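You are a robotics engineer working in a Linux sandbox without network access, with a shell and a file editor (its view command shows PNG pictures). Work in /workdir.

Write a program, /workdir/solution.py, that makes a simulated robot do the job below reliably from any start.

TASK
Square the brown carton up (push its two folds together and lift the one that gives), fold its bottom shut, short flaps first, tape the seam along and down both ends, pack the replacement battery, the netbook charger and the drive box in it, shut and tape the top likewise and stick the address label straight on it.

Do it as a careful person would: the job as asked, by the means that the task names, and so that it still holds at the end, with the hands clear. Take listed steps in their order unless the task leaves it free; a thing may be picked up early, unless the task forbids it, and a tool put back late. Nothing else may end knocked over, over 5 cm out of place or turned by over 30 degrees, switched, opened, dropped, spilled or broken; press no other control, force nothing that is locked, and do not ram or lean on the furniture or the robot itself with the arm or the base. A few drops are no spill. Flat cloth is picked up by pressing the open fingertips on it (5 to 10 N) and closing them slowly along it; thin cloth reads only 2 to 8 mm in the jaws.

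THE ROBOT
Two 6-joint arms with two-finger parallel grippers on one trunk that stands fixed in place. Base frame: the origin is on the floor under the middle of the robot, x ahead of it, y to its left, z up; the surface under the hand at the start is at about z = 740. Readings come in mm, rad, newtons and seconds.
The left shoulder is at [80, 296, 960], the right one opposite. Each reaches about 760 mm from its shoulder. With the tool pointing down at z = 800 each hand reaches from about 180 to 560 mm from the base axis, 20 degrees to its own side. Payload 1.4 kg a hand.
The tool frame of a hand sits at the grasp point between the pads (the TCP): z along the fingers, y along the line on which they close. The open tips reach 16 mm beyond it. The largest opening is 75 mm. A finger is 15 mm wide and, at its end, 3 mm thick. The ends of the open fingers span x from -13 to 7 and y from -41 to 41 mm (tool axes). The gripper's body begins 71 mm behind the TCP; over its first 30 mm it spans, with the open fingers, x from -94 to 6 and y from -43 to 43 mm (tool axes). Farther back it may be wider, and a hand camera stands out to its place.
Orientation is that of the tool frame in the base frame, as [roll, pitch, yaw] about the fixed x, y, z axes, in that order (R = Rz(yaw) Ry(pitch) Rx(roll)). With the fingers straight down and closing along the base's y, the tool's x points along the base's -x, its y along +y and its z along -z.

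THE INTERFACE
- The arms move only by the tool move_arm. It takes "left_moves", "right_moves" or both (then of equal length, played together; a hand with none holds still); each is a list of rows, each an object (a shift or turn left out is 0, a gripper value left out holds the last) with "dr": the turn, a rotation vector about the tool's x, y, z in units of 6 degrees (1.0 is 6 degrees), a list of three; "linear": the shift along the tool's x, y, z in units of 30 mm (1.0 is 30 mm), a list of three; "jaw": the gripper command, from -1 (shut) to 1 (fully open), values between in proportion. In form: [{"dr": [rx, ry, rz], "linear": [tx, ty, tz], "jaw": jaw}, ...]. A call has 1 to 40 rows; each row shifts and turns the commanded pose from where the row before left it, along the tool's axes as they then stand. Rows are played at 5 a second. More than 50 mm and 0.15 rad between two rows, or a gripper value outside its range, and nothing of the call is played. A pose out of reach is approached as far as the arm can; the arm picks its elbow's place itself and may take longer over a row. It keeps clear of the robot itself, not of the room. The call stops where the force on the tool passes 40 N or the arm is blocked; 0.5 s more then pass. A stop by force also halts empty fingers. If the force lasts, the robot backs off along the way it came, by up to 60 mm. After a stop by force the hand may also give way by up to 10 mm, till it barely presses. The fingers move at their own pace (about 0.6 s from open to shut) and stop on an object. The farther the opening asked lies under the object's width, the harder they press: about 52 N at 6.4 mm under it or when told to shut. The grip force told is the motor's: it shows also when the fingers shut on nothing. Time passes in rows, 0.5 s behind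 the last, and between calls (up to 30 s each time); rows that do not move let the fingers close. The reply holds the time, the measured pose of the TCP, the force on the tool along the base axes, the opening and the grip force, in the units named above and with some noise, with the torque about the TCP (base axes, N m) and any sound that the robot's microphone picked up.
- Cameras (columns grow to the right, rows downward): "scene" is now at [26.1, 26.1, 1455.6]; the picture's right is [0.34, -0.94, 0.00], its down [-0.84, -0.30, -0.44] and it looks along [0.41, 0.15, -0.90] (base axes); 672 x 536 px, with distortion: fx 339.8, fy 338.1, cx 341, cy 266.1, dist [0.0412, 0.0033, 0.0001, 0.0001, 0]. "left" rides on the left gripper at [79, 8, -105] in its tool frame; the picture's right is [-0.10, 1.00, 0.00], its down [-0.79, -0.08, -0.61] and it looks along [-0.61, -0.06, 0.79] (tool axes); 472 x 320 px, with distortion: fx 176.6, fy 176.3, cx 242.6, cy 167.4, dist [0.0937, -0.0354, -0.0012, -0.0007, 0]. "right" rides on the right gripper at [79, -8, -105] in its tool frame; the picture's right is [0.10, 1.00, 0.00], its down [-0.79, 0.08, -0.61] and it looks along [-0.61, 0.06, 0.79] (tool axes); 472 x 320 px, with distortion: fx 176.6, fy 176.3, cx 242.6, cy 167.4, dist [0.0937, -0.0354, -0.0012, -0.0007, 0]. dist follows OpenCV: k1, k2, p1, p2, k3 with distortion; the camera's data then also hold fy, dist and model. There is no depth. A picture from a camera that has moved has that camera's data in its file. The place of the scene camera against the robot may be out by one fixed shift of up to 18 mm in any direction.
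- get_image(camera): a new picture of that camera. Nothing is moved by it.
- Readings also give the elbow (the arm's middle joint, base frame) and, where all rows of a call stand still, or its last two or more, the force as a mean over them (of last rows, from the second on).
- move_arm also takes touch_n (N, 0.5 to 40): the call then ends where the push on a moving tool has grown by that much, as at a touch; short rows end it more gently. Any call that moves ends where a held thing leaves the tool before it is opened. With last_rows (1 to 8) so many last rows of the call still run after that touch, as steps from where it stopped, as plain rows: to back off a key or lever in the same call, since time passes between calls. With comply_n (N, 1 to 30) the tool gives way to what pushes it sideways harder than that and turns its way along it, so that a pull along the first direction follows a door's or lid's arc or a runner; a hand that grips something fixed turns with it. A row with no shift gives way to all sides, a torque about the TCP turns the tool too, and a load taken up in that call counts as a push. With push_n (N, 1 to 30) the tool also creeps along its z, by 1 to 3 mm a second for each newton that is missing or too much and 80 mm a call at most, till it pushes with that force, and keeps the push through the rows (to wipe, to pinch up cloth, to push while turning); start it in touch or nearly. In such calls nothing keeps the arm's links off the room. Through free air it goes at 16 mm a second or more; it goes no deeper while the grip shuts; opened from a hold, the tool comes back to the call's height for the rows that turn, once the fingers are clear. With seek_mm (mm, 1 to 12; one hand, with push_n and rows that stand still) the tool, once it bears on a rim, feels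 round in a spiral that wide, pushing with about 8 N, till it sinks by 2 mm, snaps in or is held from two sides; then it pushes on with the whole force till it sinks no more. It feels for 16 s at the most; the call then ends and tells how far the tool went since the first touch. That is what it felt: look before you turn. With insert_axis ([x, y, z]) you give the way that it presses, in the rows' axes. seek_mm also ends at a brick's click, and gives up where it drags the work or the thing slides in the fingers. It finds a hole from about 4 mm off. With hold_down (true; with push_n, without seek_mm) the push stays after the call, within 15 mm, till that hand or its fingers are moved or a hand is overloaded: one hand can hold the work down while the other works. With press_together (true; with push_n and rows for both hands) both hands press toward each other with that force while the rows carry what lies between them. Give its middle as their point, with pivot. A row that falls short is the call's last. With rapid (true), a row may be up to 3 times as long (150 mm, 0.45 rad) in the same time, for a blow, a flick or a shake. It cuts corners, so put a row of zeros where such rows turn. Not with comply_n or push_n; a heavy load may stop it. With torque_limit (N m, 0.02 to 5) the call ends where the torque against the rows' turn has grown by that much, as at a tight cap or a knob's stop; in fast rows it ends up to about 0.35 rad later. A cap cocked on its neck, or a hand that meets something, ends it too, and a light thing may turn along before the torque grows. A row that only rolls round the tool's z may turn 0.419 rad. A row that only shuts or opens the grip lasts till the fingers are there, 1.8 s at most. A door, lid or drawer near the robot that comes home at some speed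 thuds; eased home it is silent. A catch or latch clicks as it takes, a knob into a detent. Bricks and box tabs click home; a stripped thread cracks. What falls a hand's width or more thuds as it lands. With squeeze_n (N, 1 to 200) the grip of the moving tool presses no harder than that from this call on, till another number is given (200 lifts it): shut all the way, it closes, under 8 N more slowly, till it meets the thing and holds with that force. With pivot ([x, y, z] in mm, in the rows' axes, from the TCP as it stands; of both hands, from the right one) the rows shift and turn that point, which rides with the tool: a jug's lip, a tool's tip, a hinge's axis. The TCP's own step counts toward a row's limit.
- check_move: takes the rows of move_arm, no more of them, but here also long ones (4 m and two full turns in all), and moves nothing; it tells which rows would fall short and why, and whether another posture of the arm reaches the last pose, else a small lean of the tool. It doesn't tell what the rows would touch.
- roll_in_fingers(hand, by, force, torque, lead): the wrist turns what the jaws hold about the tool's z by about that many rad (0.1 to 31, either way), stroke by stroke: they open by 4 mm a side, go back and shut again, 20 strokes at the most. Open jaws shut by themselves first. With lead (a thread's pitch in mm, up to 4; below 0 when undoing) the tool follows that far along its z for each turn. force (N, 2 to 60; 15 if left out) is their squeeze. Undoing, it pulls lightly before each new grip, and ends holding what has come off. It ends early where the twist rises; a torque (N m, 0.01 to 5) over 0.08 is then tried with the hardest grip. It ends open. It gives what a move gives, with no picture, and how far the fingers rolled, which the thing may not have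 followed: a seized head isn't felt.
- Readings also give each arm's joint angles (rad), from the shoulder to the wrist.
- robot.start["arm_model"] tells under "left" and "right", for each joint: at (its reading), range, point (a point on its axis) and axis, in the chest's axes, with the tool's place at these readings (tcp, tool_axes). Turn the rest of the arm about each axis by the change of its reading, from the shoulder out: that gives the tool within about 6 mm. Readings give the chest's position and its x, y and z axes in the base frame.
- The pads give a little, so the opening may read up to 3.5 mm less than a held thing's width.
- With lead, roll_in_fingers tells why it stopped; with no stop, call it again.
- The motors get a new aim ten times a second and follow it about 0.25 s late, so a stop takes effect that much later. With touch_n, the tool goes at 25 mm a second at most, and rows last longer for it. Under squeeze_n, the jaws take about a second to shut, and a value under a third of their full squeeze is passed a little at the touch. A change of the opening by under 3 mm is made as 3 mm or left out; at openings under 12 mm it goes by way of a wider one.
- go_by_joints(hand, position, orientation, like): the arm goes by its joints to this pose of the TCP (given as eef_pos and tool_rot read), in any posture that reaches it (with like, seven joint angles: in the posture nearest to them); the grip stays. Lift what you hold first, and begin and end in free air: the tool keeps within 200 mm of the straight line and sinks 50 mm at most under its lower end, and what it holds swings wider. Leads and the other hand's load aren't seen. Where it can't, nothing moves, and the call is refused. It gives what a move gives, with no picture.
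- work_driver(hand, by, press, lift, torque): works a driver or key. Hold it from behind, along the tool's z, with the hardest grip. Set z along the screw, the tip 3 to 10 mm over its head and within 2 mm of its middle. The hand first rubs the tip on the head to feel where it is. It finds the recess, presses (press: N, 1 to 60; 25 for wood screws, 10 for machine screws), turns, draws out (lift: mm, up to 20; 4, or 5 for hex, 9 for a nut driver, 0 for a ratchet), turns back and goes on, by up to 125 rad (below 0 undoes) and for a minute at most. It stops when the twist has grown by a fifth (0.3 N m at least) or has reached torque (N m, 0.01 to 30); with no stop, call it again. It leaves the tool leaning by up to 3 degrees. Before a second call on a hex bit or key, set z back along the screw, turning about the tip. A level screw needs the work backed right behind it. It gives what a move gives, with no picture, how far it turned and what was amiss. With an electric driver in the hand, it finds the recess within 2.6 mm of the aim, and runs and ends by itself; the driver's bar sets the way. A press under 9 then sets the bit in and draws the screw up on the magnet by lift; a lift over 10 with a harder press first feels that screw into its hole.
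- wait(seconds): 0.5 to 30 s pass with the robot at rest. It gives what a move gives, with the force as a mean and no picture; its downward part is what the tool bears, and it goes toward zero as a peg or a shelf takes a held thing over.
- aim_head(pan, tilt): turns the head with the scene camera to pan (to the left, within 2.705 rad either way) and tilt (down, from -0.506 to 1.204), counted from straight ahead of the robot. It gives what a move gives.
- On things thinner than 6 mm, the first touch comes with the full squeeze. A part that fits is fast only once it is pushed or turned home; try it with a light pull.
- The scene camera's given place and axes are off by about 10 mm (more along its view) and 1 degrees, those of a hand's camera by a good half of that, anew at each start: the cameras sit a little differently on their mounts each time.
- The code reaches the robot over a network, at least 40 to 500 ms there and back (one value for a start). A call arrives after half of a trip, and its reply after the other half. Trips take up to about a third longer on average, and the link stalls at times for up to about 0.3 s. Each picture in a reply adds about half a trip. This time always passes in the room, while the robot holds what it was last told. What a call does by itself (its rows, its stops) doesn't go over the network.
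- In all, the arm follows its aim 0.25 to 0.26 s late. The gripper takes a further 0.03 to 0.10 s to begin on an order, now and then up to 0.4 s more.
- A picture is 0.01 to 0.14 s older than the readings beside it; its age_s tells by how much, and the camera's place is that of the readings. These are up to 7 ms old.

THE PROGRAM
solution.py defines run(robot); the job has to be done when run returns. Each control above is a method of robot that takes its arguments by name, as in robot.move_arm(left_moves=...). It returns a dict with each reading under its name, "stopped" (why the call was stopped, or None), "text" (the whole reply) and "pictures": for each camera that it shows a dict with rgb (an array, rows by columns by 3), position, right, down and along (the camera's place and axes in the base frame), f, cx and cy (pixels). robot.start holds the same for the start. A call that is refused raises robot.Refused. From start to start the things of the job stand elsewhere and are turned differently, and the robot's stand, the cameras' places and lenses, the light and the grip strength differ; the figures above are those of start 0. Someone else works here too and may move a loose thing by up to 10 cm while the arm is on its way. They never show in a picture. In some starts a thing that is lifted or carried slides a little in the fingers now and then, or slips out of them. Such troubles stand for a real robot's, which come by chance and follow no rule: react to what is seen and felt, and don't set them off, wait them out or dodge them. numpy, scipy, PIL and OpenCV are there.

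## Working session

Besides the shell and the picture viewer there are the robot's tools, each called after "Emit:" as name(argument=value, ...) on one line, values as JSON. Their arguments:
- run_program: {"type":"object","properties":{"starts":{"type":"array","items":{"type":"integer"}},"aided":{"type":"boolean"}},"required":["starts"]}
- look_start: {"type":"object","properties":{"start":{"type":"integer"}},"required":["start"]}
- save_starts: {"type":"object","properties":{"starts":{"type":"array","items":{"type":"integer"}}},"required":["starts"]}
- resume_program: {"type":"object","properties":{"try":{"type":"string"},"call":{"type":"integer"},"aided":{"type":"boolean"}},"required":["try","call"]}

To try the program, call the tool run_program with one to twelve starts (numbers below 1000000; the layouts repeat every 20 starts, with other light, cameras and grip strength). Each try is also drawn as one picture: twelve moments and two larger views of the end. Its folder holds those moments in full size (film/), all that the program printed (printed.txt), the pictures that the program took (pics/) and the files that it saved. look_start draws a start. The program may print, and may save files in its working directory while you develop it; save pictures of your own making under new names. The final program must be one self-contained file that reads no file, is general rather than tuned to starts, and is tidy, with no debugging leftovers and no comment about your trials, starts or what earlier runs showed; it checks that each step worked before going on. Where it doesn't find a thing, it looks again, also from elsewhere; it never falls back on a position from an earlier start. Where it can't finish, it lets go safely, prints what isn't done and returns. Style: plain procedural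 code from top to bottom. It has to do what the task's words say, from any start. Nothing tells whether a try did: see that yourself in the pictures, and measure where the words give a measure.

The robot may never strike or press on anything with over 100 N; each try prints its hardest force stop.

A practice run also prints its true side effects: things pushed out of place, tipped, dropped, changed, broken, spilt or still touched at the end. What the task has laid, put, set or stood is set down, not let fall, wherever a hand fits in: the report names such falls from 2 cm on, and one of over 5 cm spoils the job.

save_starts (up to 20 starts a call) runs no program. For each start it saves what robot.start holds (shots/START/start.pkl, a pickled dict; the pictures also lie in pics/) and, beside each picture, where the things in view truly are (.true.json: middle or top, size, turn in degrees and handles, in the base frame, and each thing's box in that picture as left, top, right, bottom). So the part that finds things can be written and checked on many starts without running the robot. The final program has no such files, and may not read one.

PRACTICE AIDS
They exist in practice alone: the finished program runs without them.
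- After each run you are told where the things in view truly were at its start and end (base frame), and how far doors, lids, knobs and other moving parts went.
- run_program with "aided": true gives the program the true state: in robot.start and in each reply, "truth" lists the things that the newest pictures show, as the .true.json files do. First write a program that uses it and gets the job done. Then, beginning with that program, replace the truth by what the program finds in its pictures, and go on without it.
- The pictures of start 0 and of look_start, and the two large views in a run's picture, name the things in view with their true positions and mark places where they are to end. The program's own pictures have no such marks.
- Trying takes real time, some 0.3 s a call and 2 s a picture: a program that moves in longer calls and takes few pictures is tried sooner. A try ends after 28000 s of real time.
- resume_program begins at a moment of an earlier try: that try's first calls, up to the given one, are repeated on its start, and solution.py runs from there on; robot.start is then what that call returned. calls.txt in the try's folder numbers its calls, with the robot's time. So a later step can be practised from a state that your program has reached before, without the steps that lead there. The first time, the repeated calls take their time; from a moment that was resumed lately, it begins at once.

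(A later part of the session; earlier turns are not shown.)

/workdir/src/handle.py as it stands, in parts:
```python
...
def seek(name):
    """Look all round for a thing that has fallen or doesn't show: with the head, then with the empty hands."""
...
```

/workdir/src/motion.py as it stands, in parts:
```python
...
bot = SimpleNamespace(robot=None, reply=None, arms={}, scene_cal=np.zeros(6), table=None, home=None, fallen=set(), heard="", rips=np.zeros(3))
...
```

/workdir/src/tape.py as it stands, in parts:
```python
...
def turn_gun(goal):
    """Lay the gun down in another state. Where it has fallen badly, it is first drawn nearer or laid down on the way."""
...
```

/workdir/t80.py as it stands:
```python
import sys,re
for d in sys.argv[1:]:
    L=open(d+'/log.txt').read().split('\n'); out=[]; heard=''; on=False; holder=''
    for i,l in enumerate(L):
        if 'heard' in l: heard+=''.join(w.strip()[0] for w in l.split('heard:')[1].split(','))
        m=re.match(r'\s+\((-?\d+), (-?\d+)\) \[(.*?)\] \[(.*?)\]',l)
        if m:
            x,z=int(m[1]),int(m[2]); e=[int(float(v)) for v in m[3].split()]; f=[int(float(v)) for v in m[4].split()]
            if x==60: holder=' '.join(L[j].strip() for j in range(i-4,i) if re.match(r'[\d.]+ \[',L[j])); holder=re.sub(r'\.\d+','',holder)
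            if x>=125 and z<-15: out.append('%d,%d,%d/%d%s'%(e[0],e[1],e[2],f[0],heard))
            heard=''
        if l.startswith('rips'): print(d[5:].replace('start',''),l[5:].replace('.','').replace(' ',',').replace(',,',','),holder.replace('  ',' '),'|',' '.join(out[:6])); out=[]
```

Emit:
run_program(starts=[100,101,105,107,110,111,102,109,113,115,117,119], aided=true)

```text
start 100: the program ran to its end; ended at 1999 s after 1015 calls; force stops 0; side effects: none; picture: runs/103_start100/film.png
truly, at the start (base frame, mm): brown carton middle [264.0, 34.0, 742.0], turned -82.0 degrees; replacement battery middle [210.0, 329.0, 749.0], turned 90.0 degrees; brown carton inside top [225.0, 28.0, 813.0], turned -82.0 degrees; netbook charger middle [510.0, 138.0, 754.0], turned -58.0 degrees; drive box middle [352.0, 397.0, 751.0], turned 164.0 degrees; address label middle [607.0, -85.0, 815.0], turned -101.0 degrees; brown carton back wall middle [284.0, -105.0, 751.0], turned to 178.0 degrees (shut 90.0, open 0.0); brown carton left wall middle [259.0, 74.0, 748.0], turned to 2.0 degrees (shut 90.0, open 0.0); brown carton left top flap middle [335.0, 84.0, 748.0], turned to 0.0 degrees (shut 90.0, open 0.0); brown carton back top flap middle [364.0, -93.0, 751.0], turned to 0.0 degrees (shut 90.0, open 0.0); brown carton back bottom flap middle [203.0, -116.0, 751.0], turned to 0.0 degrees (shut 90.0, open 0.0); brown carton front top flap middle [345.0, 45.0, 742.0], turned to 0.0 degrees (shut 90.0, open 0.0); brown carton front bottom flap middle [184.0, 22.0, 742.0], turned to 0.0 degrees (shut 90.0, open 0.0); brown carton left bottom flap middle [182.0, 63.0, 748.0], turned to 0.0 degrees (shut 90.0, open 0.0); red tape gun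 middle [401.0, -272.0, 769.0], turned 11.0 degrees; carton leaflet middle [701.0, 211.0, 873.0], turned -87.0 degrees
truly, at the end (base frame, mm): brown carton middle [407.0, 12.0, 787.0], turned 164.0 degrees; address label middle [432.0, 107.0, 836.0], turned -106.0 degrees; folded blue t-shirt middle [313.0, -630.0, 771.0], turned -89.0 degrees; folded grey t-shirt middle [305.0, -638.0, 750.0], turned -91.0 degrees
truly, parts that move: brown carton back wall turns from 90 (shut) to 0 (open) degrees: 178 at the start, 45 to 178 on the way, 91.9 at the end; brown carton left wall turns from 90 (shut) to 0 (open) degrees: 2 at the start, 2 to 135 on the way, 88.1 at the end; brown carton left top flap turns from 90 (shut) to 0 (open) degrees: 0 at the start, -1 to 146.7 on the way, 90.2 at the end; brown carton back top flap turns from 90 (shut) to 0 (open) degrees: 0 at the start, -5.8 to 90.4 on the way, 90.3 at the end; brown carton back bottom flap turns from 90 (shut) to 0 (open) degrees: 0 at the start, -9 to 90.4 on the way, 90 at the end; brown carton front top flap turns from 90 (shut) to 0 (open) degrees: 0 at the start, -1.1 to 90.3 on the way, 90.1 at the end; brown carton front bottom flap turns from 90 (shut) to 0 (open) degrees: 0 at the start, -4 to 90.3 on the way, 90 at the end; brown carton left bottom flap turns from 90 (shut) to 0 (open) degrees: 0 at the start, -2.5 to 150.1 on the way, 89.7 at the end
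1015 The carton is done

start 101: the program ran to its end; ended at 2273 s after 1064 calls; force stops 0; side effects: none; picture: runs/103_start101/film.png
truly, at the start (base frame, mm): brown carton middle [499.0, 41.0, 742.0], turned -82.0 degrees; replacement battery middle [592.0, 375.0, 749.0], turned 123.0 degrees; brown carton inside top [459.0, 36.0, 813.0], turned -82.0 degrees; netbook charger middle [398.0, 332.0, 754.0], turned -49.0 degrees; drive box middle [472.0, 218.0, 751.0], turned -6.0 degrees; address label middle [715.0, -131.0, 815.0], turned -69.0 degrees; brown carton back bottom flap middle [437.0, -108.0, 751.0], turned to 0.0 degrees (shut 90.0, open 0.0); brown carton front bottom flap middle [418.0, 31.0, 742.0], turned to 0.0 degrees (shut 90.0, open 0.0); brown carton left bottom flap middle [417.0, 71.0, 748.0], turned to 0.0 degrees (shut 90.0, open 0.0); brown carton left wall middle [493.0, 81.0, 748.0], turned to 2.0 degrees (shut 90.0, open 0.0); brown carton back wall middle [517.0, -97.0, 751.0], turned to 178.0 degrees (shut 90.0, open 0.0); brown carton left top flap middle [570.0, 91.0, 748.0], turned to 0.0 degrees (shut 90.0, open 0.0); brown carton back top flap middle [598.0, -87.0, 751.0], turned to 0.0 degrees (shut 90.0, open 0.0); brown carton front top flap middle [579.0, 52.0, 742.0], turned to 0.0 degrees (shut 90.0, open 0.0)
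truly, at the end (base frame, mm): brown carton middle [399.0, 45.0, 787.0], turned 168.0 degrees; address label middle [413.0, 99.0, 835.0], turned -101.0 degrees; folded blue t-shirt middle [463.0, -630.0, 771.0], turned -89.0 degrees; folded grey t-shirt middle [455.0, -638.0, 750.0], turned -91.0 degrees
truly, parts that move: brown carton back bottom flap turns from 90 (shut) to 0 (open) degrees: 0 at the start, -11.8 to 90.4 on the way, 90 at the end; brown carton front bottom flap turns from 90 (shut) to 0 (open) degrees: 0 at the start, -1.1 to 90.4 on the way, 90 at the end; brown carton left bottom flap turns from 90 (shut) to 0 (open) degrees: 0 at the start, 0 to 149.3 on the way, 89.7 at the end; brown carton left wall turns from 90 (shut) to 0 (open) degrees: 2 at the start, 2 to 135 on the way, 87.9 at the end; brown carton back wall turns from 90 (shut) to 0 (open) degrees: 178 at the start, 45 to 178 on the way, 92.1 at the end; brown carton left top flap turns from 90 (shut) to 0 (open) degrees: 0 at the start, -4.7 to 146.6 on the way, 89.9 at the end; brown carton back top flap turns from 90 (shut) to 0 (open) degrees: 0 at the start, -5.5 to 90.3 on the way, 90.2 at the end; brown carton front top flap turns from 90 (shut) to 0 (open) degrees: 0 at the start, -0.6 to 90.3 on the way, 90.3 at the end
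1064 The carton is done

start 105: the program ran to its end; ended at 2549 s after 1089 calls; force stops 0; side effects: none; picture: runs/103_start105/film.png
truly, at the start (base frame, mm): brown carton middle [390.0, -6.0, 742.0], turned -105.0 degrees; replacement battery middle [387.0, 358.0, 749.0], turned 150.0 degrees; brown carton inside top [351.0, 4.0, 813.0], turned -105.0 degrees; netbook charger middle [255.0, 175.0, 754.0], turned 107.0 degrees; drive box middle [561.0, 193.0, 751.0], turned 71.0 degrees; address label middle [544.0, -154.0, 815.0], turned -105.0 degrees; brown carton left bottom flap middle [325.0, 53.0, 748.0], turned to 0.0 degrees (shut 90.0, open 0.0); brown carton back bottom flap middle [274.0, -120.0, 751.0], turned to 0.0 degrees (shut 90.0, open 0.0); brown carton left wall middle [400.0, 32.0, 748.0], turned to 2.0 degrees (shut 90.0, open 0.0); brown carton back wall middle [353.0, -141.0, 751.0], turned to 178.0 degrees (shut 90.0, open 0.0); brown carton front bottom flap middle [311.0, 15.0, 742.0], turned to 0.0 degrees (shut 90.0, open 0.0); brown carton left top flap middle [475.0, 12.0, 748.0], turned to 0.0 degrees (shut 90.0, open 0.0); brown carton back top flap middle [431.0, -163.0, 751.0], turned to 0.0 degrees (shut 90.0, open 0.0); brown carton front top flap middle [468.0, -28.0, 742.0], turned to 0.0 degrees (shut 90.0, open 0.0); label feeder middle [569.0, -160.0, 777.0], turned -105.0 degrees; carton leaflet middle [759.0, 120.0, 873.0], turned -90.0 degrees
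truly, at the end (base frame, mm): brown carton middle [438.0, 94.0, 787.0], turned -13.0 degrees; address label middle [423.0, 45.0, 835.0], turned -105.0 degrees; folded blue t-shirt middle [363.0, -730.0, 771.0], turned -89.0 degrees; folded grey t-shirt middle [355.0, -738.0, 750.0], turned -91.0 degrees
truly, parts that move: brown carton left bottom flap turns from 90 (shut) to 0 (open) degrees: 0 at the start, -3.4 to 149.3 on the way, 89.7 at the end; brown carton back bottom flap turns from 90 (shut) to 0 (open) degrees: 0 at the start, -12 to 90.4 on the way, 90 at the end; brown carton left wall turns from 90 (shut) to 0 (open) degrees: 2 at the start, 2 to 135 on the way, 87.9 at the end; brown carton back wall turns from 90 (shut) to 0 (open) degrees: 178 at the start, 45 to 178 on the way, 92.1 at the end; brown carton front bottom flap turns from 90 (shut) to 0 (open) degrees: 0 at the start, -3.5 to 90.4 on the way, 90 at the end; brown carton left top flap turns from 90 (shut) to 0 (open) degrees: 0 at the start, -2.5 to 146.7 on the way, 90 at the end; brown carton back top flap turns from 90 (shut) to 0 (open) degrees: 0 at the start, -8.5 to 90.3 on the way, 90.2 at the end; brown carton front top flap turns from 90 (shut) to 0 (open) degrees: 0 at the start, -1.9 to 90.4 on the way, 90.3 at the end
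455 Trouble: the tape did not stick all the way
1089 The carton is done

start 107: the program ran to its end; ended at 2365 s after 1106 calls; force stops 0; side effects: none; picture: runs/103_start107/film.png
truly, at the start (base frame, mm): replacement battery middle [343.0, 239.0, 749.0], turned -1.0 degrees; brown carton inside top [323.0, -119.0, 813.0], turned -90.0 degrees; netbook charger middle [376.0, 96.0, 754.0], turned -121.0 degrees; drive box middle [497.0, 57.0, 751.0], turned 52.0 degrees; address label middle [672.0, -232.0, 815.0], turned -109.0 degrees; brown carton back wall middle [362.0, -259.0, 751.0], turned to 178.0 degrees (shut 90.0, open 0.0); brown carton back bottom flap middle [280.0, -259.0, 751.0], turned to 0.0 degrees (shut 90.0, open 0.0); brown carton left wall middle [363.0, -79.0, 748.0], turned to 2.0 degrees (shut 90.0, open 0.0); brown carton front bottom flap middle [281.0, -119.0, 742.0], turned to 0.0 degrees (shut 90.0, open 0.0); brown carton back top flap middle [443.0, -260.0, 751.0], turned to 0.0 degrees (shut 90.0, open 0.0); brown carton left bottom flap middle [285.0, -79.0, 748.0], turned to 0.0 degrees (shut 90.0, open 0.0); brown carton front top flap middle [444.0, -120.0, 742.0], turned to 0.0 degrees (shut 90.0, open 0.0); brown carton left top flap middle [440.0, -80.0, 748.0], turned to 0.0 degrees (shut 90.0, open 0.0); red tape gun middle [493.0, -474.0, 769.0], turned 17.0 degrees; label feeder middle [696.0, -241.0, 777.0], turned -109.0 degrees
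truly, at the end (base frame, mm): brown carton middle [433.0, 194.0, 787.0], turned -10.0 degrees; address label middle [419.0, 101.0, 835.0], turned -101.0 degrees; folded blue t-shirt middle [363.0, -780.0, 771.0], turned -89.0 degrees
truly, parts that move: brown carton back wall turns from 90 (shut) to 0 (open) degrees: 178 at the start, 45 to 178 on the way, 92 at the end; brown carton back bottom flap turns from 90 (shut) to 0 (open) degrees: 0 at the start, -11.6 to 90.4 on the way, 90 at the end; brown carton left wall turns from 90 (shut) to 0 (open) degrees: 2 at the start, 2 to 135 on the way, 88 at the end; brown carton front bottom flap turns from 90 (shut) to 0 (open) degrees: 0 at the start, 0 to 90.3 on the way, 90 at the end; brown carton back top flap turns from 90 (shut) to 0 (open) degrees: 0 at the start, -4.9 to 90.4 on the way, 90.2 at the end; brown carton left bottom flap turns from 90 (shut) to 0 (open) degrees: 0 at the start, 0 to 150.2 on the way, 89.7 at the end; brown carton front top flap turns from 90 (shut) to 0 (open) degrees: 0 at the start, -1.3 to 90.4 on the way, 90.2 at the end; brown carton left top flap turns from 90 (shut) to 0 (open) degrees: 0 at the start, -3.7 to 146.8 on the way, 89.9 at the end
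619 Trouble: the battery could not be packed
1106 The carton is done

start 110: the program ran to its end; ended at 1473 s after 686 calls; force stops 0; side effects: none; picture: runs/103_start110/film.png
truly, at the start (base frame, mm): brown carton middle [390.0, 67.0, 742.0], turned -78.0 degrees; replacement battery middle [450.0, 335.0, 749.0], turned -80.0 degrees; brown carton inside top [352.0, 58.0, 813.0], turned -78.0 degrees; netbook charger middle [314.0, 295.0, 754.0], turned 126.0 degrees; drive box middle [581.0, 272.0, 751.0], turned -164.0 degrees; address label middle [601.0, -11.0, 815.0], turned -78.0 degrees; brown carton back bottom flap middle [341.0, -87.0, 751.0], turned to 0.0 degrees (shut 90.0, open 0.0); brown carton front bottom flap middle [311.0, 49.0, 742.0], turned to 0.0 degrees (shut 90.0, open 0.0); brown carton left bottom flap middle [306.0, 89.0, 748.0], turned to 0.0 degrees (shut 90.0, open 0.0); brown carton left wall middle [382.0, 106.0, 748.0], turned to 2.0 degrees (shut 90.0, open 0.0); brown carton back wall middle [420.0, -70.0, 751.0], turned to 178.0 degrees (shut 90.0, open 0.0); brown carton left top flap middle [457.0, 123.0, 748.0], turned to 0.0 degrees (shut 90.0, open 0.0); brown carton front top flap middle [470.0, 84.0, 742.0], turned to 0.0 degrees (shut 90.0, open 0.0); brown carton back top flap middle [500.0, -52.0, 751.0], turned to 0.0 degrees (shut 90.0, open 0.0); label feeder middle [626.0, -5.0, 777.0], turned -78.0 degrees; red tape gun middle [541.0, -311.0, 769.0], turned -10.0 degrees
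truly, at the end (base frame, mm): brown carton middle [439.0, 50.0, 856.0], turned -3.0 degrees; replacement battery middle [471.0, 404.0, 749.0], turned -35.0 degrees; brown carton inside top [442.0, 122.0, 896.0], turned -3.0 degrees; netbook charger middle [297.0, 426.0, 754.0], turned 127.0 degrees; drive box middle [581.0, 272.0, 751.0], turned -164.0 degrees; address label middle [601.0, -11.0, 815.0], turned -78.0 degrees; folded blue t-shirt middle [413.0, -630.0, 771.0], turned -89.0 degrees; folded grey t-shirt middle [405.0, -638.0, 750.0], turned -91.0 degrees
truly, parts that move: brown carton back bottom flap turns from 90 (shut) to 0 (open) degrees: 0 at the start, -9.1 to 90.4 on the way, 90.4 at the end; brown carton front bottom flap turns from 90 (shut) to 0 (open) degrees: 0 at the start, -2 to 90.4 on the way, 90.3 at the end; brown carton left bottom flap turns from 90 (shut) to 0 (open) degrees: 0 at the start, -1.2 to 148.5 on the way, 90.2 at the end; brown carton left wall turns from 90 (shut) to 0 (open) degrees: 2 at the start, 2 to 135 on the way, 87.4 at the end; brown carton back wall turns from 90 (shut) to 0 (open) degrees: 178 at the start, 45 to 178 on the way, 92.6 at the end; brown carton left top flap turns from 90 (shut) to 0 (open) degrees: 0 at the start, 0 to 3.6 on the way, 1.1 at the end; brown carton front top flap turns from 90 (shut) to 0 (open) degrees: 0 at the start, -0.5 to 3.8 on the way, 1.1 at the end; brown carton back top flap turns from 90 (shut) to 0 (open) degrees: 0 at the start, -0.8 to 1.8 on the way, 0.3 at the end
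483 Trouble: the tape gun ran off its way
577 Trouble: the tape gun ran off its way
669 Trouble: the tape gun ran off its way
686 Not done 7 tape the bottom

start 111: the program ran to its end; ended at 1743 s after 803 calls; force stops 0; side effects: none; picture: runs/103_start111/film.png
truly, at the start (base frame, mm): replacement battery middle [404.0, 262.0, 749.0], turned -84.0 degrees; brown carton inside top [440.0, -153.0, 813.0], turned -94.0 degrees; netbook charger middle [456.0, 55.0, 754.0], turned -30.0 degrees; drive box middle [546.0, 187.0, 751.0], turned 164.0 degrees; address label middle [663.0, -297.0, 815.0], turned -96.0 degrees; brown carton back bottom flap middle [389.0, -290.0, 751.0], turned to 0.0 degrees (shut 90.0, open 0.0); brown carton front bottom flap middle [398.0, -150.0, 742.0], turned to 0.0 degrees (shut 90.0, open 0.0); brown carton left bottom flap middle [404.0, -111.0, 748.0], turned to 0.0 degrees (shut 90.0, open 0.0); brown carton back wall middle [470.0, -295.0, 751.0], turned to 178.0 degrees (shut 90.0, open 0.0); brown carton left wall middle [482.0, -116.0, 748.0], turned to 2.0 degrees (shut 90.0, open 0.0); brown carton back top flap middle [551.0, -300.0, 751.0], turned to 0.0 degrees (shut 90.0, open 0.0); brown carton front top flap middle [560.0, -161.0, 742.0], turned to 0.0 degrees (shut 90.0, open 0.0); brown carton left top flap middle [559.0, -120.0, 748.0], turned to 0.0 degrees (shut 90.0, open 0.0); red tape gun middle [517.0, -503.0, 769.0], turned 7.0 degrees; label feeder middle [689.0, -300.0, 777.0], turned -96.0 degrees
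truly, at the end (base frame, mm): brown carton middle [387.0, -125.0, 856.0], turned -7.0 degrees; replacement battery middle [574.0, 179.0, 749.0], turned -84.0 degrees; brown carton inside top [395.0, -53.0, 896.0], turned -7.0 degrees; netbook charger middle [296.0, -181.0, 754.0], turned -88.0 degrees; drive box middle [326.0, 205.0, 751.0], turned 89.0 degrees; address label middle [663.0, -297.0, 815.0], turned -96.0 degrees
truly, parts that move: brown carton back bottom flap turns from 90 (shut) to 0 (open) degrees: 0 at the start, -9 to 90.4 on the way, 53.3 at the end; brown carton front bottom flap turns from 90 (shut) to 0 (open) degrees: 0 at the start, -1 to 90.3 on the way, 43.1 at the end; brown carton left bottom flap turns from 90 (shut) to 0 (open) degrees: 0 at the start, 0 to 150.9 on the way, 89.3 at the end; brown carton back wall turns from 90 (shut) to 0 (open) degrees: 178 at the start, 45 to 178 on the way, 92.8 at the end; brown carton left wall turns from 90 (shut) to 0 (open) degrees: 2 at the start, 2 to 135 on the way, 87.2 at the end; brown carton back top flap turns from 90 (shut) to 0 (open) degrees: 0 at the start, 0 to 2.9 on the way, 1.1 at the end; brown carton front top flap turns from 90 (shut) to 0 (open) degrees: 0 at the start, -0.5 to 2.8 on the way, 0.7 at the end; brown carton left top flap turns from 90 (shut) to 0 (open) degrees: 0 at the start, 0 to 0 on the way, 0 at the end
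598 Trouble: the tape did not stick all the way
693 Trouble: the tape did not stick all the way
789 Trouble: the tape did not stick all the way
803 Not done 7 tape the bottom

start 102: the program ran to its end; ended at 2669 s after 1116 calls; force stops 0; side effects: none; picture: runs/103_start102/film.png
truly, at the start (base frame, mm): brown carton middle [312.0, -74.0, 742.0], turned -90.0 degrees; replacement battery middle [327.0, 268.0, 749.0], turned -34.0 degrees; brown carton inside top [272.0, -74.0, 813.0], turned -90.0 degrees; netbook charger middle [259.0, 147.0, 754.0], turned 160.0 degrees; drive box middle [487.0, 159.0, 751.0], turned 113.0 degrees; address label middle [514.0, -215.0, 815.0], turned -71.0 degrees; brown carton left wall middle [311.0, -33.0, 748.0], turned to 2.0 degrees (shut 90.0, open 0.0); brown carton front top flap middle [393.0, -73.0, 742.0], turned to 0.0 degrees (shut 90.0, open 0.0); brown carton left top flap middle [389.0, -33.0, 748.0], turned to 0.0 degrees (shut 90.0, open 0.0); brown carton front bottom flap middle [230.0, -74.0, 742.0], turned to 0.0 degrees (shut 90.0, open 0.0); brown carton back wall middle [313.0, -213.0, 751.0], turned to 178.0 degrees (shut 90.0, open 0.0); brown carton left bottom flap middle [234.0, -34.0, 748.0], turned to 0.0 degrees (shut 90.0, open 0.0); brown carton back top flap middle [394.0, -213.0, 751.0], turned to 0.0 degrees (shut 90.0, open 0.0); brown carton back bottom flap middle [231.0, -214.0, 751.0], turned to 0.0 degrees (shut 90.0, open 0.0); label feeder middle [539.0, -207.0, 777.0], turned -71.0 degrees; carton leaflet middle [708.0, 96.0, 873.0], turned -90.0 degrees
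truly, at the end (base frame, mm): brown carton middle [437.0, 135.0, 787.0], turned -15.0 degrees; address label middle [417.0, 49.0, 835.0], turned -105.0 degrees; folded blue t-shirt middle [313.0, -730.0, 771.0], turned -89.0 degrees; folded grey t-shirt middle [305.0, -738.0, 750.0], turned -91.0 degrees; red tape gun middle [429.0, -442.0, 769.0], turned -7.0 degrees
truly, parts that move: brown carton left wall turns from 90 (shut) to 0 (open) degrees: 2 at the start, 2 to 135 on the way, 87.9 at the end; brown carton front top flap turns from 90 (shut) to 0 (open) degrees: 0 at the start, -6.1 to 90.4 on the way, 90.2 at the end; brown carton left top flap turns from 90 (shut) to 0 (open) degrees: 0 at the start, 0 to 146.8 on the way, 89.9 at the end; brown carton front bottom flap turns from 90 (shut) to 0 (open) degrees: 0 at the start, -1.2 to 90.3 on the way, 90 at the end; brown carton back wall turns from 90 (shut) to 0 (open) degrees: 178 at the start, 45 to 178 on the way, 92.1 at the end; brown carton left bottom flap turns from 90 (shut) to 0 (open) degrees: 0 at the start, 0 to 150.2 on the way, 89.7 at the end; brown carton back top flap turns from 90 (shut) to 0 (open) degrees: 0 at the start, -4.7 to 90.3 on the way, 90.3 at the end; brown carton back bottom flap turns from 90 (shut) to 0 (open) degrees: 0 at the start, -10.1 to 90.4 on the way, 90 at the end
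91 Trouble: the battery slipped out of the hand
1116 The carton is done

start 109: the program ran to its end; ended at 2537 s after 1187 calls; force stops 0; side effects: none; picture: runs/103_start109/film.png
truly, at the start (base frame, mm): brown carton middle [289.0, -14.0, 742.0], turned -73.0 degrees; replacement battery middle [461.0, 287.0, 749.0], turned 60.0 degrees; brown carton inside top [251.0, -25.0, 813.0], turned -73.0 degrees; netbook charger middle [324.0, 166.0, 754.0], turned -153.0 degrees; drive box middle [512.0, -49.0, 751.0], turned 77.0 degrees; address label middle [616.0, -285.0, 815.0], turned -80.0 degrees; brown carton left top flap middle [351.0, 48.0, 748.0], turned to 0.0 degrees (shut 90.0, open 0.0); brown carton back wall middle [331.0, -147.0, 751.0], turned to 178.0 degrees (shut 90.0, open 0.0); brown carton back bottom flap middle [253.0, -171.0, 751.0], turned to 0.0 degrees (shut 90.0, open 0.0); brown carton left wall middle [277.0, 25.0, 748.0], turned to 2.0 degrees (shut 90.0, open 0.0); brown carton front top flap middle [366.0, 11.0, 742.0], turned to 0.0 degrees (shut 90.0, open 0.0); brown carton back top flap middle [408.0, -123.0, 751.0], turned to 0.0 degrees (shut 90.0, open 0.0); brown carton front bottom flap middle [211.0, -38.0, 742.0], turned to 0.0 degrees (shut 90.0, open 0.0); brown carton left bottom flap middle [203.0, 2.0, 748.0], turned to 0.0 degrees (shut 90.0, open 0.0); carton leaflet middle [759.0, 70.0, 873.0], turned -90.0 degrees; label feeder middle [641.0, -280.0, 777.0], turned -80.0 degrees
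truly, at the end (base frame, mm): brown carton middle [421.0, 114.0, 787.0], turned -9.0 degrees; address label middle [418.0, 70.0, 835.0], turned -100.0 degrees; folded blue t-shirt middle [363.0, -780.0, 771.0], turned -89.0 degrees; folded grey t-shirt middle [355.0, -788.0, 750.0], turned -91.0 degrees
truly, parts that move: brown carton left top flap turns from 90 (shut) to 0 (open) degrees: 0 at the start, -10.7 to 146.7 on the way, 90 at the end; brown carton back wall turns from 90 (shut) to 0 (open) degrees: 178 at the start, 45 to 178 on the way, 92 at the end; brown carton back bottom flap turns from 90 (shut) to 0 (open) degrees: 0 at the start, -11 to 90.4 on the way, 90 at the end; brown carton left wall turns from 90 (shut) to 0 (open) degrees: 2 at the start, 2 to 135 on the way, 88 at the end; brown carton front top flap turns from 90 (shut) to 0 (open) degrees: 0 at the start, -0.8 to 90.4 on the way, 90.3 at the end; brown carton back top flap turns from 90 (shut) to 0 (open) degrees: 0 at the start, -7.3 to 90.3 on the way, 90.2 at the end; brown carton front bottom flap turns from 90 (shut) to 0 (open) degrees: 0 at the start, -0.5 to 90.3 on the way, 90 at the end; brown carton left bottom flap turns from 90 (shut) to 0 (open) degrees: 0 at the start, 0 to 150.4 on the way, 89.7 at the end
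291 Trouble: the carton does not open
1187 The carton is done

start 113: the program ran to its end; ended at 2117 s after 1008 calls; force stops 0; side effects: none; picture: runs/103_start113/film.png
truly, at the start (base frame, mm): brown carton middle [249.0, 105.0, 742.0], turned -74.0 degrees; replacement battery middle [371.0, 323.0, 749.0], turned 168.0 degrees; brown carton inside top [211.0, 94.0, 813.0], turned -74.0 degrees; netbook charger middle [498.0, 48.0, 754.0], turned 109.0 degrees; drive box middle [516.0, 206.0, 751.0], turned 175.0 degrees; address label middle [506.0, -178.0, 815.0], turned -98.0 degrees; brown carton back wall middle [287.0, -30.0, 751.0], turned to 178.0 degrees (shut 90.0, open 0.0); brown carton back bottom flap middle [209.0, -52.0, 751.0], turned to 0.0 degrees (shut 90.0, open 0.0); brown carton back top flap middle [366.0, -8.0, 751.0], turned to 0.0 degrees (shut 90.0, open 0.0); brown carton front bottom flap middle [171.0, 83.0, 742.0], turned to 0.0 degrees (shut 90.0, open 0.0); brown carton front top flap middle [328.0, 127.0, 742.0], turned to 0.0 degrees (shut 90.0, open 0.0); brown carton left wall middle [238.0, 143.0, 748.0], turned to 2.0 degrees (shut 90.0, open 0.0); brown carton left top flap middle [313.0, 165.0, 748.0], turned to 0.0 degrees (shut 90.0, open 0.0); brown carton left bottom flap middle [164.0, 122.0, 748.0], turned to 0.0 degrees (shut 90.0, open 0.0); label feeder middle [531.0, -182.0, 777.0], turned -98.0 degrees; red tape gun middle [460.0, -357.0, 769.0], turned 2.0 degrees
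truly, at the end (base frame, mm): brown carton middle [440.0, 146.0, 787.0], turned -17.0 degrees; address label middle [427.0, 102.0, 835.0], turned -106.0 degrees; folded blue t-shirt middle [313.0, -680.0, 771.0], turned -89.0 degrees; folded grey t-shirt middle [305.0, -688.0, 750.0], turned -91.0 degrees
truly, parts that move: brown carton back wall turns from 90 (shut) to 0 (open) degrees: 178 at the start, 45 to 178 on the way, 91.9 at the end; brown carton back bottom flap turns from 90 (shut) to 0 (open) degrees: 0 at the start, -11.8 to 90.4 on the way, 90 at the end; brown carton back top flap turns from 90 (shut) to 0 (open) degrees: 0 at the start, -9.5 to 90.3 on the way, 90.2 at the end; brown carton front bottom flap turns from 90 (shut) to 0 (open) degrees: 0 at the start, -0.9 to 90.4 on the way, 90 at the end; brown carton front top flap turns from 90 (shut) to 0 (open) degrees: 0 at the start, -1.5 to 90.3 on the way, 90.3 at the end; brown carton left wall turns from 90 (shut) to 0 (open) degrees: 2 at the start, 2 to 135 on the way, 88.1 at the end; brown carton left top flap turns from 90 (shut) to 0 (open) degrees: 0 at the start, -5.5 to 146.7 on the way, 90 at the end; brown carton left bottom flap turns from 90 (shut) to 0 (open) degrees: 0 at the start, -2.5 to 150 on the way, 89.7 at the end
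1008 The carton is done

start 115: the program ran to its end; ended at 1438 s after 674 calls; force stops 0; side effects: none; picture: runs/103_start115/film.png
truly, at the start (base frame, mm): brown carton middle [450.0, -11.0, 742.0], turned -76.0 degrees; replacement battery middle [418.0, 207.0, 749.0], turned -159.0 degrees; brown carton inside top [412.0, -20.0, 813.0], turned -76.0 degrees; netbook charger middle [306.0, 412.0, 754.0], turned -66.0 degrees; drive box middle [632.0, 93.0, 751.0], turned 71.0 degrees; address label middle [698.0, -142.0, 815.0], turned -93.0 degrees; brown carton back bottom flap middle [404.0, -166.0, 751.0], turned to 0.0 degrees (shut 90.0, open 0.0); brown carton front bottom flap middle [371.0, -30.0, 742.0], turned to 0.0 degrees (shut 90.0, open 0.0); brown carton left bottom flap middle [366.0, 10.0, 748.0], turned to 0.0 degrees (shut 90.0, open 0.0); brown carton back wall middle [483.0, -147.0, 751.0], turned to 178.0 degrees (shut 90.0, open 0.0); brown carton left wall middle [441.0, 28.0, 748.0], turned to 2.0 degrees (shut 90.0, open 0.0); brown carton left top flap middle [516.0, 46.0, 748.0], turned to 0.0 degrees (shut 90.0, open 0.0); brown carton back top flap middle [562.0, -128.0, 751.0], turned to 0.0 degrees (shut 90.0, open 0.0); brown carton front top flap middle [530.0, 8.0, 742.0], turned to 0.0 degrees (shut 90.0, open 0.0); red tape gun middle [438.0, -338.0, 769.0], turned 11.0 degrees; label feeder middle [724.0, -143.0, 777.0], turned -93.0 degrees
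truly, at the end (base frame, mm): brown carton middle [337.0, 52.0, 787.0], turned 62.0 degrees; replacement battery middle [445.0, 1.0, 756.0], turned 62.0 degrees; brown carton inside top [401.0, 19.0, 748.0], turned 62.0 degrees; netbook charger middle [419.0, 78.0, 761.0], turned 63.0 degrees; drive box middle [632.0, 93.0, 751.0], turned 71.0 degrees; address label middle [698.0, -142.0, 815.0], turned -93.0 degrees; folded blue t-shirt middle [413.0, -680.0, 771.0], turned -89.0 degrees; folded grey t-shirt middle [405.0, -688.0, 750.0], turned -91.0 degrees
truly, parts that move: brown carton back bottom flap turns from 90 (shut) to 0 (open) degrees: 0 at the start, -12.4 to 90.3 on the way, 90.1 at the end; brown carton front bottom flap turns from 90 (shut) to 0 (open) degrees: 0 at the start, -2.2 to 90.4 on the way, 90.1 at the end; brown carton left bottom flap turns from 90 (shut) to 0 (open) degrees: 0 at the start, -3 to 148.6 on the way, 89.8 at the end; brown carton back wall turns from 90 (shut) to 0 (open) degrees: 178 at the start, 45 to 178 on the way, 92.7 at the end; brown carton left wall turns from 90 (shut) to 0 (open) degrees: 2 at the start, 2 to 135 on the way, 87.3 at the end; brown carton left top flap turns from 90 (shut) to 0 (open) degrees: 0 at the start, 0 to 2.6 on the way, 1.2 at the end; brown carton back top flap turns from 90 (shut) to 0 (open) degrees: 0 at the start, -10.1 to 2.9 on the way, -6.6 at the end; brown carton front top flap turns from 90 (shut) to 0 (open) degrees: 0 at the start, -1.5 to 4.6 on the way, 1.1 at the end
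668 Trouble: the drive box is out of reach
672 Trouble: the drive box is out of reach
674 Trouble: the drive box is out of reach
674 Not done 10 pack it

start 117: the program ran to its end; ended at 2242 s after 1124 calls; force stops 0; side effects: none; picture: runs/103_start117/film.png
truly, at the start (base frame, mm): replacement battery middle [327.0, 221.0, 749.0], turned 169.0 degrees; brown carton inside top [330.0, -80.0, 813.0], turned -90.0 degrees; netbook charger middle [532.0, -115.0, 754.0], turned 102.0 degrees; drive box middle [537.0, 171.0, 751.0], turned 152.0 degrees; address label middle [600.0, -240.0, 815.0], turned -90.0 degrees; red tape gun middle [414.0, -456.0, 769.0], turned 10.0 degrees; brown carton left bottom flap middle [293.0, -40.0, 748.0], turned to 0.0 degrees (shut 90.0, open 0.0); folded blue t-shirt middle [363.0, -780.0, 771.0], turned -89.0 degrees; brown carton left wall middle [370.0, -40.0, 748.0], turned to 2.0 degrees (shut 90.0, open 0.0); brown carton front bottom flap middle [289.0, -80.0, 742.0], turned to 0.0 degrees (shut 90.0, open 0.0); folded grey t-shirt middle [355.0, -788.0, 750.0], turned -91.0 degrees; brown carton left top flap middle [447.0, -40.0, 748.0], turned to 0.0 degrees (shut 90.0, open 0.0); brown carton right bottom flap middle [293.0, -260.0, 744.0], turned to -0.0 degrees (shut 90.0, open 0.0); brown carton right wall middle [370.0, -260.0, 744.0], turned to 2.0 degrees (shut 90.0, open 0.0); brown carton front top flap middle [451.0, -80.0, 742.0], turned to 0.0 degrees (shut 90.0, open 0.0); brown carton right top flap middle [447.0, -260.0, 744.0], turned to -0.0 degrees (shut 90.0, open 0.0)
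truly, at the end (base frame, mm): brown carton middle [431.0, 124.0, 787.0], turned -16.0 degrees; address label middle [402.0, 38.0, 835.0], turned -108.0 degrees; folded blue t-shirt middle [363.0, -780.0, 771.0], turned -89.0 degrees; red tape gun middle [419.0, -459.0, 769.0], turned 10.0 degrees
truly, parts that move: brown carton left bottom flap turns from 90 (shut) to 0 (open) degrees: 0 at the start, 0 to 150.2 on the way, 89.7 at the end; brown carton left wall turns from 90 (shut) to 0 (open) degrees: 2 at the start, 2 to 135 on the way, 88.2 at the end; brown carton front bottom flap turns from 90 (shut) to 0 (open) degrees: 0 at the start, -1.3 to 90.3 on the way, 90 at the end; brown carton left top flap turns from 90 (shut) to 0 (open) degrees: 0 at the start, -3.4 to 146.8 on the way, 89.9 at the end; brown carton right bottom flap turns from 90 (shut) to 0 (open) degrees: -0 at the start, -1.7 to 149.6 on the way, 89.7 at the end; brown carton right wall turns from 90 (shut) to 0 (open) degrees: 2 at the start, 2 to 135 on the way, 88.2 at the end; brown carton front top flap turns from 90 (shut) to 0 (open) degrees: 0 at the start, -0.6 to 90.4 on the way, 90.2 at the end; brown carton right top flap turns from 90 (shut) to 0 (open) degrees: -0 at the start, -1.6 to 138.3 on the way, 89.9 at the end
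1124 The carton is done

start 119: the program ran to its end; ended at 2504 s after 1083 calls; force stops 0; side effects: none; picture: runs/103_start119/film.png
truly, at the start (base frame, mm): brown carton middle [392.0, -122.0, 742.0], turned -81.0 degrees; replacement battery middle [401.0, 237.0, 749.0], turned -82.0 degrees; brown carton inside top [353.0, -128.0, 813.0], turned -81.0 degrees; netbook charger middle [274.0, 152.0, 754.0], turned 131.0 degrees; drive box middle [547.0, 57.0, 751.0], turned 140.0 degrees; address label middle [567.0, -260.0, 815.0], turned -86.0 degrees; brown carton left bottom flap middle [309.0, -94.0, 748.0], turned to 0.0 degrees (shut 90.0, open 0.0); brown carton front bottom flap middle [312.0, -134.0, 742.0], turned to 0.0 degrees (shut 90.0, open 0.0); brown carton left wall middle [386.0, -82.0, 748.0], turned to 2.0 degrees (shut 90.0, open 0.0); brown carton back bottom flap middle [334.0, -273.0, 751.0], turned to 0.0 degrees (shut 90.0, open 0.0); brown carton back wall middle [414.0, -260.0, 751.0], turned to 178.0 degrees (shut 90.0, open 0.0); brown carton left top flap middle [462.0, -70.0, 748.0], turned to 0.0 degrees (shut 90.0, open 0.0); brown carton front top flap middle [472.0, -109.0, 742.0], turned to 0.0 degrees (shut 90.0, open 0.0); brown carton back top flap middle [494.0, -247.0, 751.0], turned to 0.0 degrees (shut 90.0, open 0.0); label feeder middle [593.0, -258.0, 777.0], turned -86.0 degrees; red tape gun middle [431.0, -497.0, 769.0], turned 11.0 degrees
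truly, at the end (base frame, mm): brown carton middle [405.0, 12.0, 787.0], turned 162.0 degrees; address label middle [417.0, 60.0, 835.0], turned -108.0 degrees; red tape gun middle [431.0, -499.0, 769.0], turned 10.0 degrees; folded blue t-shirt middle [363.0, -780.0, 771.0], turned -89.0 degrees; folded grey t-shirt middle [355.0, -788.0, 750.0], turned -91.0 degrees
truly, parts that move: brown carton left bottom flap turns from 90 (shut) to 0 (open) degrees: 0 at the start, 0 to 150 on the way, 89.7 at the end; brown carton front bottom flap turns from 90 (shut) to 0 (open) degrees: 0 at the start, 0 to 90.4 on the way, 90 at the end; brown carton left wall turns from 90 (shut) to 0 (open) degrees: 2 at the start, 2 to 135 on the way, 88 at the end; brown carton back bottom flap turns from 90 (shut) to 0 (open) degrees: 0 at the start, -7.3 to 90.4 on the way, 90 at the end; brown carton back wall turns from 90 (shut) to 0 (open) degrees: 178 at the start, 45 to 178 on the way, 92 at the end; brown carton left top flap turns from 90 (shut) to 0 (open) degrees: 0 at the start, -1.2 to 146.7 on the way, 90.2 at the end; brown carton front top flap turns from 90 (shut) to 0 (open) degrees: 0 at the start, -0.8 to 90.3 on the way, 90.3 at the end; brown carton back top flap turns from 90 (shut) to 0 (open) degrees: 0 at the start, -8.7 to 90.4 on the way, 90.2 at the end
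1083 The carton is done
```

```bash
cd /workdir
python t80.py runs/103_start*; grep -n "Trouble" -B14 runs/103_start110/log.txt | cut -c1-170 | head -70
```

```text
103_100 [,2,10,3]  | 0,0,2/-2 1,-2,2/-7r 0,2,-2/-7r 1,1,-2/-6r -3,7,-11/1 0,2,1/-2
103_100 [,2,10,3]  | 0,-1,3/-2 0,-3,0/-6r 0,3,-3/-5r 0,2,-4/-5r -3,5,-3/0 0,2,-4/0
103_101 [2,9,3]  | 1,0,0/-2 2,-1,1/-8r 1,-2,1/-7r 1,-2,-1/-6r -1,9,-10/-1 2,5,-6/-1
103_101 [2,8,3]  | 0,-1,3/-3 1,-1,0/-8r 1,0,1/-8r 1,1,-1/-8r -2,8,-6/-3 2,1,-3/-2
103_102 [,2,12,3]  | -1,0,1/-1 0,-1,3/-7r 0,0,-1/-6r 1,2,-2/-7r -2,3,-4/0 1,3,-5/-1
103_102 [,2,12,3]  | -1,0,2/-1 -1,0,2/-7r 0,2,-3/-6r 0,2,-4/-6r -2,4,-4/0 1,3,-4/-1s
103_105 [,2,11,1]  | 2,-1,-1/-3 -11,5,4/-7r -6,2,-3/-6 -3,0,-3/-7 -4,4,-6/-1 0,2,-7/-1s
103_105 [,2,10,3]  | 3,-3,1/-3 4,-1,-2/-9r 1,0,2/-9r 1,0,0/-9r -2,9,-13/0 3,4,-3/-2
103_105 [3,8,3]  | 2,-2,-1/-4 3,-3,0/-9r 1,0,1/-8r 1,1,-1/-8 -2,7,-7/-2r 2,8,-8/-3
103_107 [,3,11,3]  | 1,-1,2/-1 1,-1,2/-7r 0,0,-1/-6r 1,0,-2/-6r -2,7,-10/0 2,3,-7/-1
103_107 [2,9,3]  | 1,-3,1/-1 1,-1,0/-6r 1,2,-2/-5r 0,2,-1/-5r -2,6,-4/0 2,4,-5/-1
103_109 [,2,12,3]  | 3,0,2/-4 4,-3,0/-9r 2,0,-3/-7r 1,1,-1/-7r -2,5,-6/0 2,0,2/-2
103_109 [,2,12,3]  | 2,-2,3/-3 3,-3,2/-8r 1,3,-6/-6r 1,4,-4/-6r -2,3,-2/0 1,0,0/-1
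103_111 [2,0,0]  | 3,-1,-2/1 4,-1,-1/-5 2,1,-1/-4 1,2,-2/-3 -2,5,-3/2 1,3,-4/2
103_111 [0,0,0]  | 3,-3,-1/-1 5,-3,0/-7 2,3,-4/-7 1,3,-2/-6 -3,8,-7/2 1,2,2/-1
103_111 [2,0,0]  | 4,-4,1/-3 4,-4,0/-9 2,5,-7/-7 1,2,-2/-7 -2,7,-6/0 2,1,2/-2
103_113 [,2,10,3]  | 3,-3,1/-3 4,-3,1/-8r 2,-2,1/-8r 1,0,0/-8r -1,8,-7/-2 2,3,-6/-2
103_113 [3,9,3]  | 2,2,-1/-3 2,0,-1/-7r 1,-1,0/-6r 0,1,-1/-6r -2,3,-4/0 2,2,-4/-1
103_115 [,2,11,3]  | 3,-2,2/-2 3,-3,1/-8r 2,2,-3/-7r 1,2,-2/-7r -2,5,-2/-2 1,2,-2/-2
103_117 [,2,10,3]  | 1,0,1/-1 1,-2,0/-6r 1,0,1/-6r 0,2,-1/-6r -2,3,-1/-1 2,2,-8/0
103_117 [,2,10,3]  | 0,-2,2/-1r 0,0,0/-6 0,1,-1/-6r 0,0,0/-6r -3,6,-7/0 1,3,-4/-1
103_119 [,2,10,3]  | -3,1,2/-1 -2,0,1/-5r -1,1,-3/-5r 0,1,-1/-5r -3,6,-8/0 1,-1,-2/0
103_119 [2,8,3]  | -3,0,1/0 -2,0,2/-5r -1,3,-5/-5r 0,2,-1/-5r -3,0,0/0 0,3,-2/-1
200-  [471] heard: rip
201-   (98, 12) [ 2. -0.  1.] [ 1.  1. -6.]
202-   (100, 13) [-0.  3. -3.] [1. 2. 0.]
203-  [473] STOP stopped in row 9 (right hand): the arm was blocked; the commanded pose is now the measured one
204-   benign [array([-4.,  1., -7.])]
205-   (112, 17) [ 3.  5. -7.] [1. 1. 1.]
206-  [476] STOP stopped in row 10 (right hand): the arm was blocked; the commanded pose is now the measured one
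207-   benign [array([ -5.,  -1., -13.])]
208-   (130, 12) [  5.   7. -12.] [-0.  0.  1.]
209-  [479] STOP stopped in row 12 (right hand): the arm was blocked; the commanded pose is now the measured one
210-   benign [array([-4., -1., -8.])]
211-   (129, -14) [ 1.  3. -0.] [-1. -1.  0.]
212-   (125, -17) [-6. -8. 19.] [-2. -1. -1.]
213-   (125, -19) [-5. -9. 20.] [-8. -2. -2.]
214:Trouble: the tape gun ran off its way
--
261-  [565] heard: rip
262-   (98, 12) [ 4. -1.  0.] [ 1.  1. -5.]
263-   (100, 13) [ 2.  2. -4.] [1. 2. 0.]
264-  [567] STOP stopped in row 9 (right hand): the arm was blocked; the commanded pose is now the measured one
265-   benign [array([-2.,  4., -2.])]
266-   (112, 17) [ 3.  5. -8.] [1. 1. 2.]
267-  [570] STOP stopped in row 10 (right hand): the arm was blocked; the commanded pose is now the measured one
268-   benign [array([-2.,  3., -6.])]
269-   (130, 12) [ 2.  6. -9.] [1. 1. 2.]
270-  [573] STOP stopped in row 12 (right hand): the arm was blocked; the commanded pose is now the measured one
271-   benign [array([-2.,  2., -5.])]
272-   (129, -14) [ 1.  4. -4.] [0. 0. 2.]
273-   (125, -17) [-7. -5. 17.] [-1.  0. -0.]
274-   (125, -19) [-46.  15.  34.] [-1. -0. -0.]
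275:Trouble: the tape gun ran off its way
--
324-   (98, 12) [ 5. -2.  1.] [ 1.  1. -6.]
325-  [657] STOP stopped in row 7 (right hand): the arm was blocked; the commanded pose is now the measured one
326-   benign [array([-3.,  2.,  4.])]
327-   (100, 13) [ 1.  3. -3.] [ 1.  2. -0.]
328-  [660] STOP stopped in row 9 (right hand): the arm was blocked; the commanded pose is now the measured one
329-   benign [array([-3.,  1.,  2.])]
330-   (112, 17) [ 2.  5. -5.] [0. 1. 0.]
331-  [663] STOP stopped in row 10 (right hand): the arm was blocked; the commanded pose is now the measured one
332-   benign [array([-3., -0., -4.])]
333-   (130, 12) [ 3.  6. -9.] [-1.  0.  0.]
334-  [666] STOP stopped in row 12 (right hand): the arm was blocked; the commanded pose is now the measured one
335-   benign [array([-2., -1., -0.])]
336-   (129, -14) [ 0.  3. -1.] [-2. -1. -1.]
337-   (125, -17) [-7. -9. 20.] [-2. -1. -2.]
338:Trouble: the tape gun ran off its way
```

```bash
cd /workdir && sed -n 160,200p runs/103_start110/log.txt | cut -c1-150; awk '$1>=462 && $1<=483' runs/103_start110/leads.txt; grep -h "^work" runs/103_start1*/log.txt | cut -c1-90; grep -c benign runs/103_start1*/log.txt
```

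```text
== checkpoint 7 call 412
===== 7 tape the bottom t 835.1
   fit leaflet scene 0.60 [816.7 208.8 -90.2]
   at r p [ 528.3 -358.3  768.8] err [-0.   0.  -0.2] [-0.  -0.1  0.2] felt [-0.2 -0.   0.1] F [ 0. -1.  3.] w 49.9
take gun right 21.9
   fit carton scene 0.60 0.36 0.61 [421.7 122.  175.3 161.   91.   86.1  47.6  50.2   3. ]
    l p [336.3 129.3 922.6] err [ 1.2 -0.8  4.8] [-0.2 -0.2 -0.5] felt [  3.1  -0.5 -18.8] F [-2.  0. 19.] w 29.4
29.999999999999993 [ 88.   -0.  177.9]
#434 held c [427. 126. 856.] -3.0 n [   0    0 -100] lw:87
   in hand gun ('right', 'left', 'scene') [0.8 0.5 0.9] [-2.1 -0.3 -2.2 -0.5 -0.1 -0.1]
      centre [ 581.3  111.2 1064.6] true [586.0, 118.0, 1065.0] z [ -8.7 -99.6   1.7] roller [562.6 110.2 916.1] {'yaw': -6.0, 'tilt': 90, 'foot_top_z
    r p [ 557.1  107.4 1046.1] err [ 0.7 -3.2 -6.2] [-0.7  1.  -0.2] felt [-0.  -0.1  0.1] F [-1.  0. -4.] w 21.9
    r p [ 554.3  108.7 1041.7] err [ -2.1  -1.9 -10.6] [-0.8  1.   0.1] felt [-0.4 -1.   0.7] F [-6. -3. -8.] w 21.9
   (-134, -36) [-1. -1.  2.] [-0.  0. -0.]
   (-126, -36) [ 4. -1. -4.] [1. 1. 0.]
  [448] heard: rip
   (-125, -36) [-2. -2.  0.] [6. 1. 0.]
   (-125, -26) [-0.  1.  3.] [ 6. -0.  1.]
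  [450] heard: rip
   (-125, -13) [1. 0. 1.] [5. 0. 1.]
   (-126, -11) [-5. -8. 12.] [0. 1. 0.]
   (-126, 18) [ 2.  4. -8.] [0. 1. 0.]
   (-102, 19) [ 0. -1. -3.] [0. 1. 0.]
   (-97, 13) [ 1.  1. -2.] [-0.  1. -1.]
  [455] heard: rip
   (-95, 12) [ 3. -1.  0.] [ 1.  1. -6.]
  [456] heard: rip
   (-85, 12) [ 0. -0.  1.] [  1.   1. -11.]
  [461] heard: rip
   (-55, 12) [ 1. -0.  2.] [  1.   0. -11.]
  [462] heard: rip
   (-20, 12) [-1. -2.  3.] [  1.   1. -11.]
  [463] heard: rip, rip
   (15, 12) [-2. -1.  3.] [  1.   1. -11.]
  [464] heard: rip, rip
   (55, 12) [-1. -0.  3.] [  1.   1. -11.]
    l p [514.2 119.  922. ] err [ 4.  -1.9  4.2] [-0.5 -1.3 -0.1] felt [ -4.3   0.5 -12.5] F [ 1.  0. 12.] w 0.0
20.00000000000001 [-86.9  -4.7 177.8]
  [470] heard: rip
   (85, 12) [ 1. -0.  4.] [  1.  -0. -10.]
  [471] heard: rip
462 r dr 21.0 dp 91 [-26. -14. -86.] [ 0.5  2.2  2.6 12.6 -0.9  5.3] F [2. 0. 6.] 
463 r dr 21.6 dp 95 [-27. -16. -89.] [ 0.5  2.1  2.6 13.2 -1.2  6.2] F [3. 0. 6.] 
464 r dr 21.0 dp 95 [-25. -19. -90.] [ 0.6  1.8  2.6 13.2 -1.6  7.1] F [1. 1. 6.] 
469 l dr 17.6 dp 84 [-56.  22. -59.] [ 0.5  4.5  3.2  9.3  5.3 -1.7] F [ 1.  0. 12.] 
470 r dr 17.3 dp 81 [-19. -15. -77.] [ 0.4  1.4  2.3 10.8 -2.   6.9] F [1. 3. 5.] 
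473 r dr 12.0 dp 67 [ 1. -0. 67.] [ 0.2 -2.  -2.1 -7.4  0.6 -2.6] F [-1.  1.  0.] STOP
476 r dr 12.8 dp 69 [ 2.  0. 69.] [ 0.1 -2.  -2.  -8.3  0.5 -3.6] F [-0.  0. -1.] STOP
479 r dr 12.7 dp 67 [ 3.  2. 67.] [-0.1 -1.6 -1.9 -8.7 -0.1 -3.2] F [ 0. -0. -1.] STOP
work 1 [425.  80. 165.] [ 1.7 22.5  7.3] 45.736635427488096 12.781331426027466
work 3 [425. 120. 170.] [11.6 25.8  7.8] 138.21005888312965 12.606566661569971
work 4 [425.  80. 165.] [ 4.8 22.7  7.9] 62.19267733112802 14.811318298466176
work 3 [425.  20. 165.] [-54.6  24.6  11.2] 29.112992786817436 13.364280756916626
work 12 [425. 120. 170.] [10.8 25.9  7.9] 89.59910394711129 12.925004464322043
work 8 [425.  40. 170.] [-58.2  21.2  19.9] 127.11137966960085 14.65513214563424
work 3 [425. 120. 175.] [ 1.4 25.7 22.9] 26.954490619161852 13.744156193457172
work 18 [425.   0. 160.] [-57.3  22.3   5.6] 131.034965876956 13.205375054006012
work 2 [425.  80. 165.] [ 8.3 22.6  4.4] 53.28605547317148 13.640327857356105
work 7 [410.  60. 170.] [-52.6  20.3   0.3] 123.21005888312965 13.647063638276407
work 6 [425.  60. 165.] [-50.5  22.7   8.1] 115.19417348058064 15.536305262299052
work 6 [425.  80. 165.] [ 4.7 22.7  8.1] 85.76635151628469 14.448309590346
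runs/103_start100/log.txt:0
runs/103_start101/log.txt:4
runs/103_start102/log.txt:0
runs/103_start105/log.txt:0
runs/103_start107/log.txt:3
runs/103_start109/log.txt:2
runs/103_start110/log.txt:16
runs/103_start111/log.txt:1
runs/103_start113/log.txt:3
runs/103_start115/log.txt:0
runs/103_start117/log.txt:1
runs/103_start119/log.txt:2
```

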